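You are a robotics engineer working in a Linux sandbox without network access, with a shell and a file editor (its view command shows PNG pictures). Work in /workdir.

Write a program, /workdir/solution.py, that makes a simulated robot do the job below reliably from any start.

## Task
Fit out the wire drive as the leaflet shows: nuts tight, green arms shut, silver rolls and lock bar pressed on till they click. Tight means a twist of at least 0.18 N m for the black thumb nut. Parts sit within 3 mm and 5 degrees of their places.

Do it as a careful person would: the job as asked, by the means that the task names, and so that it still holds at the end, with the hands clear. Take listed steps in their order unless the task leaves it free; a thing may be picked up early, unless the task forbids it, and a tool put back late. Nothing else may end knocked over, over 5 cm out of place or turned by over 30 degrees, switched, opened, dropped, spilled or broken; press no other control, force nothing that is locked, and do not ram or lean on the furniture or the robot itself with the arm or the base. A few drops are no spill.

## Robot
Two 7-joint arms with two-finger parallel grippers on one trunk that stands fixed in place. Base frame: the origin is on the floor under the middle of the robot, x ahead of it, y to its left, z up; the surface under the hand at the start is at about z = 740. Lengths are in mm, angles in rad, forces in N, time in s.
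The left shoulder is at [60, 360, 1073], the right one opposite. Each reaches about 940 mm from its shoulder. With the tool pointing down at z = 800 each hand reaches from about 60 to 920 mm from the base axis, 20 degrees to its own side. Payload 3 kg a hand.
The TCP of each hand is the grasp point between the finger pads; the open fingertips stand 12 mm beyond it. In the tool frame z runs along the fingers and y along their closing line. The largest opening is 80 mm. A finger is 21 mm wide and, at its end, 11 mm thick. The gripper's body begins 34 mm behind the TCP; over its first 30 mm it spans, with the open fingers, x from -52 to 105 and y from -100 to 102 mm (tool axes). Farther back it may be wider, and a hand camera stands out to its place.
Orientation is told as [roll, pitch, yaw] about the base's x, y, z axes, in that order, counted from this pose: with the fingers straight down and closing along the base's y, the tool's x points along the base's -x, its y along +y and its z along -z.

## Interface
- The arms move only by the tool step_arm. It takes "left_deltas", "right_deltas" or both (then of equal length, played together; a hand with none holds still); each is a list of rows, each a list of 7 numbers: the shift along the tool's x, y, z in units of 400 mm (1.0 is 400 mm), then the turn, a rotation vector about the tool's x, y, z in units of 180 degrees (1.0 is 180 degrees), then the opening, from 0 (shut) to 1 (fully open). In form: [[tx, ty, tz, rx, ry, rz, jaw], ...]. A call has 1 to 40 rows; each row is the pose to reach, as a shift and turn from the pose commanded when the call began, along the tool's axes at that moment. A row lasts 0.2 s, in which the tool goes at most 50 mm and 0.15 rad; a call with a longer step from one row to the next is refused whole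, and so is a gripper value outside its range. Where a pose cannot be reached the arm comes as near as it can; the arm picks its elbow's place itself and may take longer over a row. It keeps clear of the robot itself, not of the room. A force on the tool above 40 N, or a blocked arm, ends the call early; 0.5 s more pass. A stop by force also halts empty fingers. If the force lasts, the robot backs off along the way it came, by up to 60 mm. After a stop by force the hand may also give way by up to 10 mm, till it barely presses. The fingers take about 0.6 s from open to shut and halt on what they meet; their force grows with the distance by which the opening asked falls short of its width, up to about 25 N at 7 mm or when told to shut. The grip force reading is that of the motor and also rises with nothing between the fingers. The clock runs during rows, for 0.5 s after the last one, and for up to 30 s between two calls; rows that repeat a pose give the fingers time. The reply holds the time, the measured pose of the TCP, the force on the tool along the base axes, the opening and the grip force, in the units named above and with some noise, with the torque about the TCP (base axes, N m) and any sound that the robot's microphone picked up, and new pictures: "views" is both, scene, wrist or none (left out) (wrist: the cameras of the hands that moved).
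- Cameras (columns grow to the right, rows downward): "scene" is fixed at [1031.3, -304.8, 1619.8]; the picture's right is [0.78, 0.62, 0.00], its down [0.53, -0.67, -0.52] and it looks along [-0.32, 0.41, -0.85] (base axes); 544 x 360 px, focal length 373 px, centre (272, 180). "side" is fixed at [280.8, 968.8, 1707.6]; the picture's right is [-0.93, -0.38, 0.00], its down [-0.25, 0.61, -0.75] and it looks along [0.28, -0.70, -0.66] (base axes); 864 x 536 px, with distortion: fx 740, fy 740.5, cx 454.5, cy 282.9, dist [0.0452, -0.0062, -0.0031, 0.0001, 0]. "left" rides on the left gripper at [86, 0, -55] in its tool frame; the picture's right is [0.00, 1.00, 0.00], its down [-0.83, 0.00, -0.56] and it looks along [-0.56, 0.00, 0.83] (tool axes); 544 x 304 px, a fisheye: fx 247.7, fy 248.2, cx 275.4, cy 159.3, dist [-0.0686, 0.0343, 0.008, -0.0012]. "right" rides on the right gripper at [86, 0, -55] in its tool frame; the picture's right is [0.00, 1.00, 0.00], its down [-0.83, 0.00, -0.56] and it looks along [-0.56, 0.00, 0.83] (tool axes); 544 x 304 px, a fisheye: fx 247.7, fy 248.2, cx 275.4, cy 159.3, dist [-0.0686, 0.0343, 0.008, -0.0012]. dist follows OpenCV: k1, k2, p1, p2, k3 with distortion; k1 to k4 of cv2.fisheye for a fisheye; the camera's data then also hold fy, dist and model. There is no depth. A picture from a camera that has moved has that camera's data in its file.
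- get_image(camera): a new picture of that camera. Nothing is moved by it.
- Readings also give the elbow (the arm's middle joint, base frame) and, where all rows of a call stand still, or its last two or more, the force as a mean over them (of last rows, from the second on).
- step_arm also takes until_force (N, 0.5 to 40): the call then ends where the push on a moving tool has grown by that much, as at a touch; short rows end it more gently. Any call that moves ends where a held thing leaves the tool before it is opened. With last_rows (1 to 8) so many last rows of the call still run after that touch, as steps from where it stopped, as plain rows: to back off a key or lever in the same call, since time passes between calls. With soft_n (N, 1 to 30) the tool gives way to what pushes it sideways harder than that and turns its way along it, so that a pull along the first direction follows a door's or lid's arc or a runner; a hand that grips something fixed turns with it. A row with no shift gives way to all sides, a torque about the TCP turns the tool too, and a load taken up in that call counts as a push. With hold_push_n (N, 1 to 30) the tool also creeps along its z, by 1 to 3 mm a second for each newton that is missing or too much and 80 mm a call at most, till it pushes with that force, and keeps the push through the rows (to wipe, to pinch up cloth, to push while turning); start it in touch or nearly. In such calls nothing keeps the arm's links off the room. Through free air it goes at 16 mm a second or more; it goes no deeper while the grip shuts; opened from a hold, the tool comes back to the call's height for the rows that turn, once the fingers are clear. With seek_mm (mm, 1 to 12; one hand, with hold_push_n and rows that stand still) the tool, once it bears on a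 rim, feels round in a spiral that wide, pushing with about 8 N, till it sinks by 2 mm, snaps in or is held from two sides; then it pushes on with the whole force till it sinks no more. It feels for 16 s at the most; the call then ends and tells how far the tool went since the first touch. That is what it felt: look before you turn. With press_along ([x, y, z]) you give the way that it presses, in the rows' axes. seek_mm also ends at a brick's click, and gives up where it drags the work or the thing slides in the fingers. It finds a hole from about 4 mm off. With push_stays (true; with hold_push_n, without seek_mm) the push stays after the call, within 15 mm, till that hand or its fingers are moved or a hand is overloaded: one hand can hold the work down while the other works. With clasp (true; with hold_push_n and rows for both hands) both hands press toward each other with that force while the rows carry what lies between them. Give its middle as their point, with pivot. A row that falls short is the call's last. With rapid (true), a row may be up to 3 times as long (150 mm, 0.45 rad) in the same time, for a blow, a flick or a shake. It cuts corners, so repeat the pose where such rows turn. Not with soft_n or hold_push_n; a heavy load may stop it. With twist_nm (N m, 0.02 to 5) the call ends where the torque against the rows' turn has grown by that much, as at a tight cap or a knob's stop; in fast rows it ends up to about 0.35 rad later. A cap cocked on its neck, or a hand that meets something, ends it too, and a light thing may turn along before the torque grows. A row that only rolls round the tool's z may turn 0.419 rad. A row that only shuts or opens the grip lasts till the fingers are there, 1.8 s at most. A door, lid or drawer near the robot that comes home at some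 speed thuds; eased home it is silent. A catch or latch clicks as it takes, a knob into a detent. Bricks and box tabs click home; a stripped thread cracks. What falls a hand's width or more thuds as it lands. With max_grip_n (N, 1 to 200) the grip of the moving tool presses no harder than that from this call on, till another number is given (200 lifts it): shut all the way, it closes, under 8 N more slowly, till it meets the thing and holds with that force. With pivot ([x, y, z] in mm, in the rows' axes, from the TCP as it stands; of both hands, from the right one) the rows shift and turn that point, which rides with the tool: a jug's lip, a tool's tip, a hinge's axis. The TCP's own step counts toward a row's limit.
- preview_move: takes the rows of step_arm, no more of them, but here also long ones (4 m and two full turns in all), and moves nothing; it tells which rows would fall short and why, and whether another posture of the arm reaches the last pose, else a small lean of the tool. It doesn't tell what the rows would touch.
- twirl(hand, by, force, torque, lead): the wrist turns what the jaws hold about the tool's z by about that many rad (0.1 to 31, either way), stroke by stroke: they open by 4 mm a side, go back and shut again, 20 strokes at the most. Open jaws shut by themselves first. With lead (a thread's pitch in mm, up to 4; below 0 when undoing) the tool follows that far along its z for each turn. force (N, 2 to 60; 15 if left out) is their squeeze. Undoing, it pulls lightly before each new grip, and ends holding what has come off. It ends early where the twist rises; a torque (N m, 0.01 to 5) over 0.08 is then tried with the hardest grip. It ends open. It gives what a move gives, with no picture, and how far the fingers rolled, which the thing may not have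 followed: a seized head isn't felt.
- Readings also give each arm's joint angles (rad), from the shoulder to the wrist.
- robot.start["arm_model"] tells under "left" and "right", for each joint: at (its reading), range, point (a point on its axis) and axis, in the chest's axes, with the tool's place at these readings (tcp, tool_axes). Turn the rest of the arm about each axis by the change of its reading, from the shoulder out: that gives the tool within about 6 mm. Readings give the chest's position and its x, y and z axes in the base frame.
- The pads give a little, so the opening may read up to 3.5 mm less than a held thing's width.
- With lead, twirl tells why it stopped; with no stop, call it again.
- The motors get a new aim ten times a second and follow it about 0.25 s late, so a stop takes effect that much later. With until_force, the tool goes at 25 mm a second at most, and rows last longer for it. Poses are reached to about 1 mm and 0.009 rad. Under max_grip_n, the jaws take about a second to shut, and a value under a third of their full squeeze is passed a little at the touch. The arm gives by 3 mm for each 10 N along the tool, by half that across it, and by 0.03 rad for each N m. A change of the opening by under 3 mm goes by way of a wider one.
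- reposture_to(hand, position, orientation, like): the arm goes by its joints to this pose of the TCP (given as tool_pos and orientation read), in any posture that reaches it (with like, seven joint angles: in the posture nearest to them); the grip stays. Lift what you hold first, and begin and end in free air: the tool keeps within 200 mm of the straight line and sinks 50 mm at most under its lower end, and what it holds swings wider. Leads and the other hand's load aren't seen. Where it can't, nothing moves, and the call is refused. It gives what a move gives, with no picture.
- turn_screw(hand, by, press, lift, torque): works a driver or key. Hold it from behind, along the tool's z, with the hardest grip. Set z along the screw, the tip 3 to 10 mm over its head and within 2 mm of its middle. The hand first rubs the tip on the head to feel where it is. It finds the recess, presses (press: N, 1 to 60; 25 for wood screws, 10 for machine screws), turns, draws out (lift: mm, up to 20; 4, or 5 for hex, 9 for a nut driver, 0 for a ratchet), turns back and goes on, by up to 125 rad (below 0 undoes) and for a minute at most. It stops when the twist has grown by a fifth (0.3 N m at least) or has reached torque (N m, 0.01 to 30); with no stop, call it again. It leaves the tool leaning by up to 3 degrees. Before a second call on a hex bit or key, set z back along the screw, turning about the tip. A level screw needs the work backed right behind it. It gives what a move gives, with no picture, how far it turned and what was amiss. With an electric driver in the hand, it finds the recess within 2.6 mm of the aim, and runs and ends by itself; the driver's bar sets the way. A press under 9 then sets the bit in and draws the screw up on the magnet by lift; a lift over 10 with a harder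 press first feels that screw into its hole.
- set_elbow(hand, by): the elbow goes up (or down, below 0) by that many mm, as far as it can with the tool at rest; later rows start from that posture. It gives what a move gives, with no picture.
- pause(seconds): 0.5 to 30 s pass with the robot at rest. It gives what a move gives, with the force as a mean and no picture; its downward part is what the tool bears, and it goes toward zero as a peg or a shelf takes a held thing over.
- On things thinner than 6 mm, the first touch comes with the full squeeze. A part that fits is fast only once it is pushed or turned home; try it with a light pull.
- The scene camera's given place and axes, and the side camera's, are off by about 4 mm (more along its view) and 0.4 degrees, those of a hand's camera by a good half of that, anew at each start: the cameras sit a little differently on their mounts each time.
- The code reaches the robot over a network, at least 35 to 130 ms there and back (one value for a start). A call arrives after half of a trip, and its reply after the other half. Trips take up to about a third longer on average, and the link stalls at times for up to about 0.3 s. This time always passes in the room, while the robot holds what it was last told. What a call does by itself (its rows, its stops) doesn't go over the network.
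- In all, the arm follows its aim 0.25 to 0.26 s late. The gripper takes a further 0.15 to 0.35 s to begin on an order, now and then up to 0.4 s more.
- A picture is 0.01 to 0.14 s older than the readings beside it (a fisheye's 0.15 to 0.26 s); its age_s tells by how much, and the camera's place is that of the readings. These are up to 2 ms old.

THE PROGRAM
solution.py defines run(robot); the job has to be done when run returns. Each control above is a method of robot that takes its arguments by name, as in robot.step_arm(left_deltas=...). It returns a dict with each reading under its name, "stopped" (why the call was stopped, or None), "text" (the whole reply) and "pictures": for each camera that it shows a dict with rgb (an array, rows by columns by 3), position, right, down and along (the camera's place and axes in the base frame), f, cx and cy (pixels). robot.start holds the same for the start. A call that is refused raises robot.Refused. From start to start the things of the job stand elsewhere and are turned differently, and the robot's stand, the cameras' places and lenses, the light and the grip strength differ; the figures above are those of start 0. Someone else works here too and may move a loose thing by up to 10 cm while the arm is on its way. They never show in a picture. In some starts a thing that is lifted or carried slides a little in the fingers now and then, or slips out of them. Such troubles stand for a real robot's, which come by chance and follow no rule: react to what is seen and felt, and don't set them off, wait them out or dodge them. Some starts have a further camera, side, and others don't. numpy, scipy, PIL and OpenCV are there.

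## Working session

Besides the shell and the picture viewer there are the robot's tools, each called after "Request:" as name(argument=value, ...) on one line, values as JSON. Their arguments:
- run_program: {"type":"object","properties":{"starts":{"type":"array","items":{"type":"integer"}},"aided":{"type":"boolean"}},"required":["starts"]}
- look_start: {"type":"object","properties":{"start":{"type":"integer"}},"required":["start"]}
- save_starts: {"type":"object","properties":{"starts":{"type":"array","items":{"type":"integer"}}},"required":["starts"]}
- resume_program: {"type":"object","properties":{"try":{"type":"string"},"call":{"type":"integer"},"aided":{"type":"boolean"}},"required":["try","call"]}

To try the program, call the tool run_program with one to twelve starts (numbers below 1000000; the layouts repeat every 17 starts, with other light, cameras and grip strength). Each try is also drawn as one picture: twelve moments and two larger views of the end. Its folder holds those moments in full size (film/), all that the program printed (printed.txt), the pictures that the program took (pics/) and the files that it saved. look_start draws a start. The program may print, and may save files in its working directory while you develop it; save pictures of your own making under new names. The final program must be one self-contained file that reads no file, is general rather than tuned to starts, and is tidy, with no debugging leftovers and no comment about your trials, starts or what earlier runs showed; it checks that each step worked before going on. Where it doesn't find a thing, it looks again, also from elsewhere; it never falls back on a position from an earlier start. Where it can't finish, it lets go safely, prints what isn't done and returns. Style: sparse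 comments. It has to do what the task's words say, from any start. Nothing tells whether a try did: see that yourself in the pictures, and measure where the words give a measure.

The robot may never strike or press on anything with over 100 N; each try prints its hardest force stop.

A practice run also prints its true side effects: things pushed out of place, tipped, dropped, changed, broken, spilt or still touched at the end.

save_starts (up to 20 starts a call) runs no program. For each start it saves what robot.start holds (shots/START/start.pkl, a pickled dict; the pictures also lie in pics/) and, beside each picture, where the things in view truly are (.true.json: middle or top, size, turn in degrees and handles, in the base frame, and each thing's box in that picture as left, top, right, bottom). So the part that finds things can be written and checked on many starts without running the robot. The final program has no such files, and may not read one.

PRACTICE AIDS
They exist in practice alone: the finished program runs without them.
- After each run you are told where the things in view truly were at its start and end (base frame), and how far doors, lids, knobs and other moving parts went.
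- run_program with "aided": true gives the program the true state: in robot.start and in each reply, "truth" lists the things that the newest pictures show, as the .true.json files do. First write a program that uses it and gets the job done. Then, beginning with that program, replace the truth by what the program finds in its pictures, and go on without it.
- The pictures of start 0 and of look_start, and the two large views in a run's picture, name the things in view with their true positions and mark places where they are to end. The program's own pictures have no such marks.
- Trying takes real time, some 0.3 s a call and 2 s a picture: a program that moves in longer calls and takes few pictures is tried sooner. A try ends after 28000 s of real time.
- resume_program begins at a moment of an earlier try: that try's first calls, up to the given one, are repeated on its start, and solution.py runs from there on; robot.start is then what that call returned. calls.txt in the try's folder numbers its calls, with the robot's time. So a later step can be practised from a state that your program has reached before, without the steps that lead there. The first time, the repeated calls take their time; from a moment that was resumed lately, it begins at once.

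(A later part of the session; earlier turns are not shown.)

View /workdir/runs/060_start536/film.png

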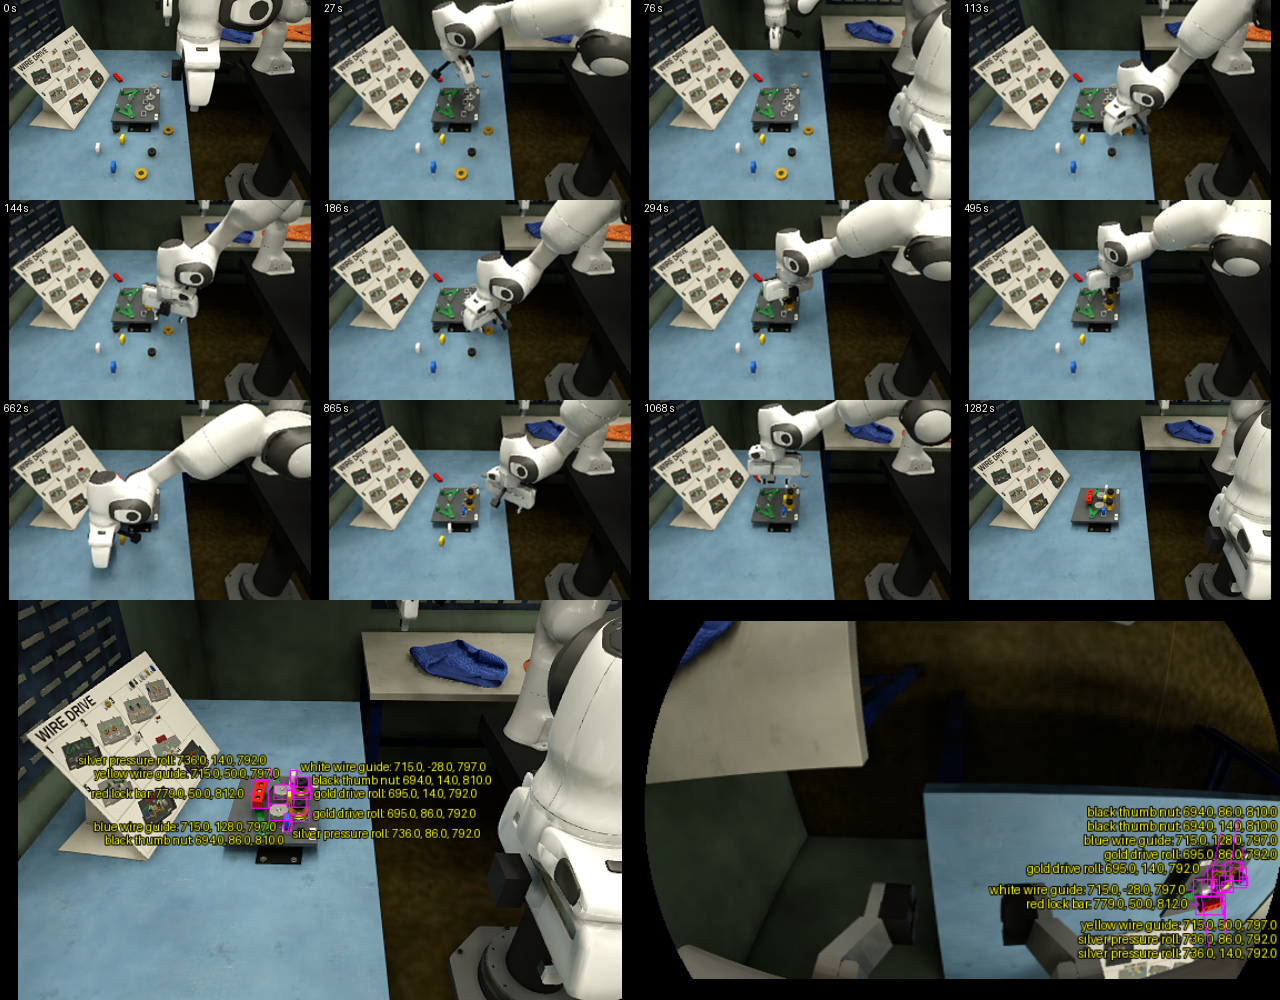

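Request:
run_program(starts=[548,549,550,551,552,553,554,555,556,557,558,559])

```text
start 548: the program ran to its end; ended at 824 s after 177 calls; force stops 0; side effects: none; picture: runs/061_start548/film.png
truly, at the start (base frame, mm): gold drive roll middle [616.0, 126.0, 746.0], turned -84.0 degrees; gold drive roll middle [649.0, 345.0, 746.0], turned -68.0 degrees; blue wire guide middle [738.0, 427.0, 757.0], turned -66.0 degrees; yellow wire guide middle [785.0, 269.0, 757.0], turned -66.0 degrees; white wire guide middle [845.0, 225.0, 757.0], turned -101.0 degrees; black thumb nut middle [671.0, 236.0, 752.0], turned -74.0 degrees; silver pressure roll middle [615.0, -148.0, 746.0], turned -81.0 degrees; black thumb nut middle [729.0, 332.0, 752.0], turned -117.0 degrees; silver pressure roll middle [698.0, -265.0, 746.0], turned -103.0 degrees; red lock bar middle [797.0, -130.0, 748.0], turned -123.0 degrees; left pressure arm middle [789.0, 112.0, 787.0], turned to 45.0 degrees (shut 0.0, open 45.0); right pressure arm middle [789.0, -12.0, 787.0], turned to 45.0 degrees (shut 0.0, open 45.0)
truly, at the end (base frame, mm): gold drive roll middle [695.0, 14.0, 792.0], turned -164.0 degrees; gold drive roll middle [694.0, 86.0, 792.0], turned -109.0 degrees; blue wire guide middle [715.0, 128.0, 797.0], turned -90.0 degrees; yellow wire guide middle [715.0, 50.0, 797.0], turned -90.0 degrees; white wire guide middle [715.0, -28.0, 797.0], turned -90.0 degrees; black thumb nut middle [694.0, 86.0, 810.0], turned -136.0 degrees; silver pressure roll middle [736.0, 86.0, 792.0], turned -30.0 degrees; black thumb nut middle [694.0, 14.0, 810.0], turned -179.0 degrees; silver pressure roll middle [736.0, 14.0, 792.0], turned -53.0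 degrees; red lock bar middle [779.0, 50.0, 812.0], turned -90.0 degrees
truly, parts that move: left pressure arm turns from 0 (shut) to 45 (open) degrees: 45 at the start, -0 to 45 on the way, 0 at the end; right pressure arm turns from 0 (shut) to 45 (open) degrees: 45 at the start, -0 to 45 on the way, 0.3 at the end
The left thumb nut is tight: 0.45 N m
The right thumb nut is tight: 0.45 N m
The wire drive is fitted out

start 549: the program ran to its end; ended at 919 s after 218 calls; force stops 0; side effects: none; picture: runs/061_start549/film.png
truly, at the start (base frame, mm): gold drive roll middle [685.0, 271.0, 746.0], turned -79.0 degrees; gold drive roll middle [643.0, 338.0, 746.0], turned -64.0 degrees; blue wire guide middle [800.0, 310.0, 757.0], turned -121.0 degrees; yellow wire guide middle [837.0, 324.0, 757.0], turned -86.0 degrees; white wire guide middle [848.0, 261.0, 757.0], turned -114.0 degrees; black thumb nut middle [782.0, 223.0, 752.0], turned -80.0 degrees; silver pressure roll middle [722.0, -154.0, 746.0], turned -73.0 degrees; black thumb nut middle [864.0, 200.0, 752.0], turned -92.0 degrees; silver pressure roll middle [622.0, -231.0, 746.0], turned -77.0 degrees; red lock bar middle [834.0, -212.0, 748.0], turned -77.0 degrees; right pressure arm middle [789.0, -12.0, 787.0], turned to 45.0 degrees (shut 0.0, open 45.0); left pressure arm middle [789.0, 112.0, 787.0], turned to 45.0 degrees (shut 0.0, open 45.0)
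truly, at the end (base frame, mm): gold drive roll middle [694.0, 86.0, 792.0], turned -119.0 degrees; gold drive roll middle [695.0, 14.0, 792.0], turned -104.0 degrees; blue wire guide middle [715.0, 128.0, 797.0], turned -90.0 degrees; yellow wire guide middle [715.0, 50.0, 797.0], turned -90.0 degrees; white wire guide middle [715.0, -28.0, 797.0], turned -90.0 degrees; black thumb nut middle [695.0, 86.0, 810.0], turned -144.0 degrees; silver pressure roll middle [736.0, 86.0, 792.0], turned -13.0 degrees; black thumb nut middle [695.0, 14.0, 810.0], turned 157.0 degrees; silver pressure roll middle [736.0, 14.0, 792.0], turned -23.0 degrees; red lock bar middle [779.0, 50.0, 812.0], turned -90.0 degrees
truly, parts that move: right pressure arm turns from 0 (shut) to 45 (open) degrees: 45 at the start, -0 to 45 on the way, 0.1 at the end; left pressure arm turns from 0 (shut) to 45 (open) degrees: 45 at the start, -0 to 45 on the way, 0.2 at the end
The left thumb nut is tight: 0.45 N m
The right thumb nut is tight: 0.45 N m
The wire drive is fitted out

start 550: the program ran to its end; ended at 806 s after 191 calls; force stops 0; side effects: none; picture: runs/061_start550/film.png
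truly, at the start (base frame, mm): gold drive roll middle [619.0, 236.0, 746.0], turned -54.0 degrees; gold drive roll middle [713.0, 237.0, 746.0], turned -92.0 degrees; blue wire guide middle [861.0, 351.0, 757.0], turned -120.0 degrees; yellow wire guide middle [776.0, 220.0, 757.0], turned -117.0 degrees; white wire guide middle [839.0, 267.0, 757.0], turned -115.0 degrees; black thumb nut middle [777.0, 271.0, 752.0], turned -115.0 degrees; silver pressure roll middle [623.0, -98.0, 746.0], turned -61.0 degrees; black thumb nut middle [656.0, 316.0, 752.0], turned -117.0 degrees; silver pressure roll middle [604.0, -204.0, 746.0], turned -126.0 degrees; red lock bar middle [755.0, -162.0, 748.0], turned -103.0 degrees; right pressure arm middle [789.0, -12.0, 787.0], turned to 45.0 degrees (shut 0.0, open 45.0); left pressure arm middle [789.0, 112.0, 787.0], turned to 45.0 degrees (shut 0.0, open 45.0)
truly, at the end (base frame, mm): gold drive roll middle [694.0, 86.0, 792.0], turned -95.0 degrees; gold drive roll middle [694.0, 15.0, 792.0], turned -122.0 degrees; blue wire guide middle [715.0, 128.0, 797.0], turned -90.0 degrees; yellow wire guide middle [715.0, 50.0, 797.0], turned -91.0 degrees; white wire guide middle [715.0, -28.0, 797.0], turned -90.0 degrees; black thumb nut middle [695.0, 86.0, 810.0], turned -176.0 degrees; silver pressure roll middle [736.0, 14.0, 792.0], turned 29.0 degrees; black thumb nut middle [695.0, 14.0, 810.0], turned -178.0 degrees; silver pressure roll middle [736.0, 86.0, 792.0], turned -76.0 degrees; red lock bar middle [779.0, 50.0, 812.0], turned -91.0 degrees
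truly, parts that move: right pressure arm turns from 0 (shut) to 45 (open) degrees: 45 at the start, -0 to 45 on the way, 0.1 at the end; left pressure arm turns from 0 (shut) to 45 (open) degrees: 45 at the start, -0 to 45 on the way, 0.3 at the end
The left thumb nut is tight: 0.45 N m
The right thumb nut is tight: 0.45 N m
The wire drive is fitted out

start 551: the program ran to its end; ended at 965 s after 238 calls; force stops 1, the hardest at 40 N; side effects: none; picture: runs/061_start551/film.png
truly, at the start (base frame, mm): gold drive roll middle [678.0, 222.0, 746.0], turned -71.0 degrees; gold drive roll middle [589.0, 282.0, 746.0], turned -71.0 degrees; blue wire guide middle [719.0, 400.0, 757.0], turned -76.0 degrees; yellow wire guide middle [822.0, 298.0, 757.0], turned -117.0 degrees; white wire guide middle [747.0, 248.0, 757.0], turned -83.0 degrees; black thumb nut middle [799.0, 230.0, 752.0], turned -90.0 degrees; silver pressure roll middle [597.0, -152.0, 746.0], turned -60.0 degrees; black thumb nut middle [792.0, 364.0, 752.0], turned -122.0 degrees; silver pressure roll middle [687.0, -237.0, 746.0], turned -85.0 degrees; red lock bar middle [907.0, -193.0, 748.0], turned -118.0 degrees; right pressure arm middle [789.0, -12.0, 787.0], turned to 45.0 degrees (shut 0.0, open 45.0); left pressure arm middle [789.0, 112.0, 787.0], turned to 45.0 degrees (shut 0.0, open 45.0)
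truly, at the end (base frame, mm): gold drive roll middle [695.0, 14.0, 792.0], turned -110.0 degrees; gold drive roll middle [695.0, 86.0, 792.0], turned -111.0 degrees; blue wire guide middle [715.0, 128.0, 797.0], turned -90.0 degrees; yellow wire guide middle [715.0, 50.0, 797.0], turned -90.0 degrees; white wire guide middle [715.0, -28.0, 797.0], turned -90.0 degrees; black thumb nut middle [694.0, 14.0, 810.0], turned -152.0 degrees; silver pressure roll middle [736.0, 86.0, 792.0], turned -10.0 degrees; black thumb nut middle [694.0, 86.0, 810.0], turned 172.0 degrees; silver pressure roll middle [736.0, 14.0, 792.0], turned -55.0 degrees; red lock bar middle [779.0, 50.0, 812.0], turned -90.0 degrees
truly, parts that move: right pressure arm turns from 0 (shut) to 45 (open) degrees: 45 at the start, -0 to 45 on the way, 0.6 at the end; left pressure arm turns from 0 (shut) to 45 (open) degrees: 45 at the start, -0 to 45 on the way, 0 at the end
The left thumb nut is tight: 0.36 N m
The right thumb nut is tight: 0.45 N m
The grasp of a silver roll failed
The wire drive is fitted out

start 552: the program ran to its end; ended at 1026 s after 236 calls; force stops 0; side effects: none; picture: runs/061_start552/film.png
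truly, at the start (base frame, mm): gold drive roll middle [659.0, 261.0, 746.0], turned -65.0 degrees; gold drive roll middle [680.0, 333.0, 746.0], turned -96.0 degrees; blue wire guide middle [853.0, 382.0, 757.0], turned -101.0 degrees; yellow wire guide middle [790.0, 369.0, 757.0], turned -123.0 degrees; white wire guide middle [830.0, 233.0, 757.0], turned -93.0 degrees; black thumb nut middle [764.0, 222.0, 752.0], turned -102.0 degrees; silver pressure roll middle [589.0, -116.0, 746.0], turned -100.0 degrees; black thumb nut middle [744.0, 294.0, 752.0], turned -78.0 degrees; silver pressure roll middle [671.0, -192.0, 746.0], turned -129.0 degrees; red lock bar middle [814.0, -181.0, 748.0], turned -90.0 degrees; right pressure arm middle [789.0, -12.0, 787.0], turned to 45.0 degrees (shut 0.0, open 45.0); left pressure arm middle [789.0, 112.0, 787.0], turned to 45.0 degrees (shut 0.0, open 45.0); leaflet middle [980.0, 33.0, 873.0], turned -87.0 degrees
truly, at the end (base frame, mm): gold drive roll middle [695.0, 14.0, 792.0], turned -104.0 degrees; gold drive roll middle [695.0, 86.0, 792.0], turned -139.0 degrees; blue wire guide middle [715.0, 128.0, 797.0], turned -90.0 degrees; yellow wire guide middle [715.0, 50.0, 797.0], turned -90.0 degrees; white wire guide middle [715.0, -28.0, 797.0], turned -90.0 degrees; black thumb nut middle [694.0, 14.0, 810.0], turned -168.0 degrees; silver pressure roll middle [736.0, 86.0, 792.0], turned -79.0 degrees; black thumb nut middle [695.0, 86.0, 810.0], turned -145.0 degrees; silver pressure roll middle [736.0, 14.0, 792.0], turned -69.0 degrees; red lock bar middle [779.0, 50.0, 812.0], turned -90.0 degrees
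truly, parts that move: right pressure arm turns from 0 (shut) to 45 (open) degrees: 45 at the start, -0 to 45 on the way, 0.7 at the end; left pressure arm turns from 0 (shut) to 45 (open) degrees: 45 at the start, -0 to 45 on the way, 0.7 at the end
The left thumb nut is tight: 0.37 N m
The right thumb nut is tight: 0.33 N m
The wire drive is fitted out

start 553: the program ran to its end; ended at 972 s after 222 calls; force stops 0; side effects: none; picture: runs/061_start553/film.png
truly, at the start (base frame, mm): gold drive roll middle [617.0, 179.0, 746.0], turned -91.0 degrees; gold drive roll middle [703.0, 376.0, 746.0], turned -78.0 degrees; blue wire guide middle [794.0, 360.0, 757.0], turned -90.0 degrees; yellow wire guide middle [784.0, 241.0, 757.0], turned -100.0 degrees; white wire guide middle [861.0, 286.0, 757.0], turned -85.0 degrees; black thumb nut middle [817.0, 185.0, 752.0], turned -72.0 degrees; silver pressure roll middle [688.0, -129.0, 746.0], turned -80.0 degrees; black thumb nut middle [674.0, 295.0, 752.0], turned -115.0 degrees; silver pressure roll middle [633.0, -246.0, 746.0], turned -111.0 degrees; red lock bar middle [883.0, -206.0, 748.0], turned -56.0 degrees; left pressure arm middle [789.0, 112.0, 787.0], turned to 45.0 degrees (shut 0.0, open 45.0); right pressure arm middle [789.0, -12.0, 787.0], turned to 45.0 degrees (shut 0.0, open 45.0)
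truly, at the end (base frame, mm): gold drive roll middle [695.0, 86.0, 792.0], turned -130.0 degrees; gold drive roll middle [695.0, 14.0, 792.0], turned -118.0 degrees; blue wire guide middle [715.0, 128.0, 797.0], turned -90.0 degrees; yellow wire guide middle [715.0, 50.0, 797.0], turned -90.0 degrees; white wire guide middle [715.0, -28.0, 797.0], turned -90.0 degrees; black thumb nut middle [694.0, 14.0, 810.0], turned -99.0 degrees; silver pressure roll middle [736.0, 86.0, 792.0], turned -140.0 degrees; black thumb nut middle [695.0, 86.0, 810.0], turned -178.0 degrees; silver pressure roll middle [736.0, 14.0, 792.0], turned -61.0 degrees; red lock bar middle [779.0, 50.0, 812.0], turned -90.0 degrees
truly, parts that move: left pressure arm turns from 0 (shut) to 45 (open) degrees: 45 at the start, -0 to 45 on the way, 0.1 at the end; right pressure arm turns from 0 (shut) to 45 (open) degrees: 45 at the start, -0 to 45 on the way, 0.6 at the end
The left thumb nut is tight: 0.45 N m
The right thumb nut is tight: 0.45 N m
The blue guide slipped out of the fingers
The wire drive is fitted out

start 554: the program ran to its end; ended at 1063 s after 259 calls; force stops 0; side effects: none; picture: runs/061_start554/film.png
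truly, at the start (base frame, mm): gold drive roll middle [703.0, 258.0, 746.0], turned -112.0 degrees; gold drive roll middle [670.0, 341.0, 746.0], turned -106.0 degrees; blue wire guide middle [813.0, 400.0, 757.0], turned -121.0 degrees; yellow wire guide middle [734.0, 332.0, 757.0], turned -98.0 degrees; white wire guide middle [849.0, 279.0, 757.0], turned -96.0 degrees; black thumb nut middle [803.0, 263.0, 752.0], turned -92.0 degrees; silver pressure roll middle [622.0, -128.0, 746.0], turned -60.0 degrees; black thumb nut middle [803.0, 347.0, 752.0], turned -69.0 degrees; silver pressure roll middle [661.0, -279.0, 746.0], turned -111.0 degrees; red lock bar middle [898.0, -193.0, 748.0], turned -80.0 degrees; right pressure arm middle [789.0, -12.0, 787.0], turned to 45.0 degrees (shut 0.0, open 45.0); left pressure arm middle [789.0, 112.0, 787.0], turned to 45.0 degrees (shut 0.0, open 45.0)
truly, at the end (base frame, mm): gold drive roll middle [695.0, 15.0, 792.0], turned -146.0 degrees; gold drive roll middle [694.0, 86.0, 792.0], turned -147.0 degrees; blue wire guide middle [715.0, 128.0, 797.0], turned -90.0 degrees; yellow wire guide middle [715.0, 50.0, 797.0], turned -90.0 degrees; white wire guide middle [715.0, -28.0, 797.0], turned -90.0 degrees; black thumb nut middle [695.0, 86.0, 810.0], turned -166.0 degrees; silver pressure roll middle [736.0, 86.0, 792.0], turned 10.0 degrees; black thumb nut middle [694.0, 14.0, 810.0], turned -130.0 degrees; silver pressure roll middle [735.0, 14.0, 792.0], turned -62.0 degrees; red lock bar middle [779.0, 50.0, 812.0], turned -90.0 degrees
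truly, parts that move: right pressure arm turns from 0 (shut) to 45 (open) degrees: 45 at the start, -0 to 45 on the way, -0 at the end; left pressure arm turns from 0 (shut) to 45 (open) degrees: 45 at the start, -0 to 45 on the way, 0.2 at the end
The grasp of a gold roll failed
The left thumb nut is tight: 0.45 N m
The right thumb nut is tight: 0.45 N m
The yellow guide slipped out of the fingers
The wire drive is fitted out

start 555: the program ran to its end; ended at 871 s after 194 calls; force stops 0; side effects: none; picture: runs/061_start555/film.png
truly, at the start (base frame, mm): gold drive roll middle [594.0, 221.0, 746.0], turned -53.0 degrees; gold drive roll middle [646.0, 376.0, 746.0], turned -57.0 degrees; blue wire guide middle [724.0, 355.0, 757.0], turned -56.0 degrees; yellow wire guide middle [775.0, 234.0, 757.0], turned -57.0 degrees; white wire guide middle [768.0, 301.0, 757.0], turned -88.0 degrees; black thumb nut middle [674.0, 265.0, 752.0], turned -56.0 degrees; silver pressure roll middle [652.0, -146.0, 746.0], turned -100.0 degrees; black thumb nut middle [837.0, 198.0, 752.0], turned -63.0 degrees; silver pressure roll middle [651.0, -229.0, 746.0], turned -120.0 degrees; red lock bar middle [790.0, -231.0, 748.0], turned -93.0 degrees; left pressure arm middle [789.0, 112.0, 787.0], turned to 45.0 degrees (shut 0.0, open 45.0)
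truly, at the end (base frame, mm): gold drive roll middle [695.0, 14.0, 792.0], turned -121.0 degrees; gold drive roll middle [694.0, 86.0, 792.0], turned -98.0 degrees; blue wire guide middle [715.0, 128.0, 797.0], turned -90.0 degrees; yellow wire guide middle [715.0, 50.0, 797.0], turned -90.0 degrees; white wire guide middle [715.0, -28.0, 797.0], turned -90.0 degrees; black thumb nut middle [694.0, 86.0, 810.0], turned -133.0 degrees; silver pressure roll middle [736.0, 86.0, 792.0], turned -49.0 degrees; black thumb nut middle [694.0, 14.0, 810.0], turned -84.0 degrees; silver pressure roll middle [735.0, 14.0, 792.0], turned -69.0 degrees; red lock bar middle [779.0, 50.0, 812.0], turned -90.0 degrees
truly, parts that move: left pressure arm turns from 0 (shut) to 45 (open) degrees: 45 at the start, -0 to 45 on the way, 0.6 at the end; right pressure arm turns from 0 (shut) to 45 (open) degrees: 45 at the start, -0 to 45 on the way, -0 at the end
The grasp of a gold roll failed
The left thumb nut is tight: 0.45 N m
The right thumb nut is tight: 0.45 N m
The wire drive is fitted out

start 556: the program ran to its end; ended at 1087 s after 249 calls; force stops 0; side effects: none; picture: runs/061_start556/film.png
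truly, at the start (base frame, mm): gold drive roll middle [638.0, 239.0, 746.0], turned -122.0 degrees; gold drive roll middle [612.0, 307.0, 746.0], turned -83.0 degrees; blue wire guide middle [820.0, 389.0, 757.0], turned -98.0 degrees; yellow wire guide middle [767.0, 315.0, 757.0], turned -80.0 degrees; white wire guide middle [801.0, 267.0, 757.0], turned -117.0 degrees; black thumb nut middle [739.0, 271.0, 752.0], turned -85.0 degrees; silver pressure roll middle [615.0, -164.0, 746.0], turned -75.0 degrees; black thumb nut middle [714.0, 356.0, 752.0], turned -78.0 degrees; silver pressure roll middle [716.0, -233.0, 746.0], turned -115.0 degrees; red lock bar middle [832.0, -196.0, 748.0], turned -88.0 degrees; right pressure arm middle [789.0, -12.0, 787.0], turned to 45.0 degrees (shut 0.0, open 45.0); left pressure arm middle [789.0, 112.0, 787.0], turned to 45.0 degrees (shut 0.0, open 45.0)
truly, at the end (base frame, mm): gold drive roll middle [695.0, 86.0, 792.0], turned -162.0 degrees; gold drive roll middle [695.0, 14.0, 792.0], turned -123.0 degrees; blue wire guide middle [715.0, 128.0, 797.0], turned -90.0 degrees; yellow wire guide middle [715.0, 50.0, 797.0], turned -90.0 degrees; white wire guide middle [715.0, -28.0, 797.0], turned -90.0 degrees; black thumb nut middle [694.0, 14.0, 810.0], turned -50.0 degrees; silver pressure roll middle [736.0, 86.0, 792.0], turned -25.0 degrees; black thumb nut middle [695.0, 86.0, 810.0], turned -141.0 degrees; silver pressure roll middle [736.0, 14.0, 792.0], turned -65.0 degrees; red lock bar middle [779.0, 50.0, 812.0], turned -90.0 degrees
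truly, parts that move: right pressure arm turns from 0 (shut) to 45 (open) degrees: 45 at the start, -0 to 45 on the way, 0.6 at the end; left pressure arm turns from 0 (shut) to 45 (open) degrees: 45 at the start, -0 to 45 on the way, 0.1 at the end
The left thumb nut is tight: 0.37 N m
The right thumb nut needs a new grip
The right thumb nut is tight: 0.45 N m
The wire drive is fitted out

start 557: the program ran to its end; ended at 1037 s after 255 calls; force stops 0; side effects: none; picture: runs/061_start557/film.png
truly, at the start (base frame, mm): gold drive roll middle [634.0, 219.0, 746.0], turned -76.0 degrees; gold drive roll middle [583.0, 350.0, 746.0], turned -95.0 degrees; blue wire guide middle [775.0, 308.0, 757.0], turned -124.0 degrees; yellow wire guide middle [939.0, 241.0, 757.0], turned -98.0 degrees; white wire guide middle [806.0, 202.0, 757.0], turned -76.0 degrees; black thumb nut middle [753.0, 255.0, 752.0], turned -75.0 degrees; silver pressure roll middle [639.0, -141.0, 746.0], turned -104.0 degrees; black thumb nut middle [812.0, 377.0, 752.0], turned -80.0 degrees; silver pressure roll middle [601.0, -245.0, 746.0], turned -115.0 degrees; red lock bar middle [782.0, -169.0, 748.0], turned -123.0 degrees; right pressure arm middle [789.0, -12.0, 787.0], turned to 45.0 degrees (shut 0.0, open 45.0); left pressure arm middle [789.0, 112.0, 787.0], turned to 45.0 degrees (shut 0.0, open 45.0)
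truly, at the end (base frame, mm): gold drive roll middle [695.0, 86.0, 792.0], turned -116.0 degrees; gold drive roll middle [695.0, 14.0, 792.0], turned -151.0 degrees; blue wire guide middle [715.0, 128.0, 797.0], turned -90.0 degrees; yellow wire guide middle [715.0, 50.0, 797.0], turned -90.0 degrees; white wire guide middle [715.0, -28.0, 797.0], turned -90.0 degrees; black thumb nut middle [694.0, 86.0, 810.0], turned -137.0 degrees; silver pressure roll middle [736.0, 86.0, 792.0], turned -44.0 degrees; black thumb nut middle [694.0, 14.0, 810.0], turned -147.0 degrees; silver pressure roll middle [736.0, 14.0, 792.0], turned -66.0 degrees; red lock bar middle [779.0, 50.0, 812.0], turned -90.0 degrees
truly, parts that move: right pressure arm turns from 0 (shut) to 45 (open) degrees: 45 at the start, -0 to 45 on the way, 0.6 at the end; left pressure arm turns from 0 (shut) to 45 (open) degrees: 45 at the start, -0 to 45 on the way, 0.4 at the end
The grasp of a gold roll failed
The left thumb nut is tight: 0.39 N m
The right thumb nut is tight: 0.35 N m
The wire drive is fitted out

start 558: the program ran to its end; ended at 933 s after 214 calls; force stops 0; side effects: none; picture: runs/061_start558/film.png
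truly, at the start (base frame, mm): gold drive roll middle [649.0, 187.0, 746.0], turned -111.0 degrees; gold drive roll middle [705.0, 348.0, 746.0], turned -67.0 degrees; blue wire guide middle [827.0, 383.0, 757.0], turned -90.0 degrees; yellow wire guide middle [847.0, 204.0, 757.0], turned -62.0 degrees; white wire guide middle [828.0, 263.0, 757.0], turned -51.0 degrees; black thumb nut middle [760.0, 267.0, 752.0], turned -99.0 degrees; silver pressure roll middle [608.0, -69.0, 746.0], turned -103.0 degrees; black thumb nut middle [683.0, 260.0, 752.0], turned -92.0 degrees; silver pressure roll middle [727.0, -188.0, 746.0], turned -85.0 degrees; red lock bar middle [793.0, -132.0, 748.0], turned -106.0 degrees; right pressure arm middle [789.0, -12.0, 787.0], turned to 45.0 degrees (shut 0.0, open 45.0); left pressure arm middle [789.0, 112.0, 787.0], turned to 45.0 degrees (shut 0.0, open 45.0)
truly, at the end (base frame, mm): gold drive roll middle [695.0, 14.0, 792.0], turned -148.0 degrees; gold drive roll middle [694.0, 86.0, 792.0], turned -107.0 degrees; blue wire guide middle [715.0, 128.0, 797.0], turned -90.0 degrees; yellow wire guide middle [715.0, 50.0, 797.0], turned -90.0 degrees; white wire guide middle [715.0, -28.0, 797.0], turned -90.0 degrees; black thumb nut middle [694.0, 14.0, 810.0], turned -160.0 degrees; silver pressure roll middle [736.0, 86.0, 792.0], turned -103.0 degrees; black thumb nut middle [695.0, 86.0, 810.0], turned -153.0 degrees; silver pressure roll middle [736.0, 14.0, 792.0], turned -25.0 degrees; red lock bar middle [779.0, 50.0, 812.0], turned -90.0 degrees
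truly, parts that move: right pressure arm turns from 0 (shut) to 45 (open) degrees: 45 at the start, -0 to 45 on the way, 0.2 at the end; left pressure arm turns from 0 (shut) to 45 (open) degrees: 45 at the start, -0 to 45 on the way, 0.2 at the end
The left thumb nut is tight: 0.45 N m
The right thumb nut is tight: 0.45 N m
The wire drive is fitted out

start 559: the program ran to its end; ended at 853 s after 203 calls; force stops 0; side effects: none; picture: runs/061_start559/film.png
truly, at the start (base frame, mm): gold drive roll middle [677.0, 241.0, 746.0], turned -120.0 degrees; gold drive roll middle [689.0, 310.0, 746.0], turned -66.0 degrees; blue wire guide middle [860.0, 417.0, 757.0], turned -118.0 degrees; yellow wire guide middle [814.0, 284.0, 757.0], turned -109.0 degrees; white wire guide middle [774.0, 267.0, 757.0], turned -83.0 degrees; black thumb nut middle [736.0, 234.0, 752.0], turned -87.0 degrees; silver pressure roll middle [668.0, -131.0, 746.0], turned -103.0 degrees; black thumb nut middle [770.0, 318.0, 752.0], turned -101.0 degrees; silver pressure roll middle [693.0, -275.0, 746.0], turned -71.0 degrees; red lock bar middle [767.0, -148.0, 748.0], turned -102.0 degrees; right pressure arm middle [789.0, -12.0, 787.0], turned to 45.0 degrees (shut 0.0, open 45.0); left pressure arm middle [789.0, 112.0, 787.0], turned to 45.0 degrees (shut 0.0, open 45.0)
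truly, at the end (base frame, mm): gold drive roll middle [695.0, 86.0, 792.0], turned -160.0 degrees; gold drive roll middle [695.0, 14.0, 792.0], turned -106.0 degrees; blue wire guide middle [715.0, 128.0, 797.0], turned -90.0 degrees; yellow wire guide middle [715.0, 50.0, 797.0], turned -90.0 degrees; white wire guide middle [715.0, -28.0, 797.0], turned -90.0 degrees; black thumb nut middle [695.0, 86.0, 810.0], turned -110.0 degrees; silver pressure roll middle [736.0, 86.0, 792.0], turned -32.0 degrees; black thumb nut middle [694.0, 14.0, 810.0], turned -162.0 degrees; silver pressure roll middle [736.0, 14.0, 792.0], turned -21.0 degrees; red lock bar middle [779.0, 50.0, 812.0], turned -90.0 degrees
truly, parts that move: right pressure arm turns from 0 (shut) to 45 (open) degrees: 45 at the start, -0 to 45 on the way, 0.5 at the end; left pressure arm turns from 0 (shut) to 45 (open) degrees: 45 at the start, -0 to 45 on the way, 0.7 at the end
The left thumb nut is tight: 0.45 N m
The right thumb nut is tight: 0.45 N m
The wire drive is fitted out
```

```bash
cd /workdir; cmp solution.py runs/061_start559/solution.py && cmp solution.py runs/060_start536/solution.py && echo "same file as in both batches"; grep -n -i -B2 -A2 "limit\|40 N" runs/061_start551/calls.txt | cut -c1-260 | head -12; head -3 runs/061_start551/calls.txt | cut -c1-200; for k in "slipped" "grasp of" "new grip" "knocked" "Not done"; do echo "$k: $(cat runs/06[01]_start*/printed.txt | grep -c "$k") in $(grep -l "$k" runs/06[01]_start*/printed.txt | wc -l) tries"; done; cat runs/06[01]_start*/printed.txt | grep -o "[0-9.]* N m" | sort | sed -n '1p;$p'
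```

```text
same file as in both batches
1 3.3 s step_arm
2 5.8 s step_arm
3 12.5 s step_arm
slipped: 7 in 5 tries
grasp of: 6 in 6 tries
new grip: 1 in 1 tries
knocked: 0 in 0 tries
Not done: 0 in 0 tries
0.26 N m
0.45 N m
```

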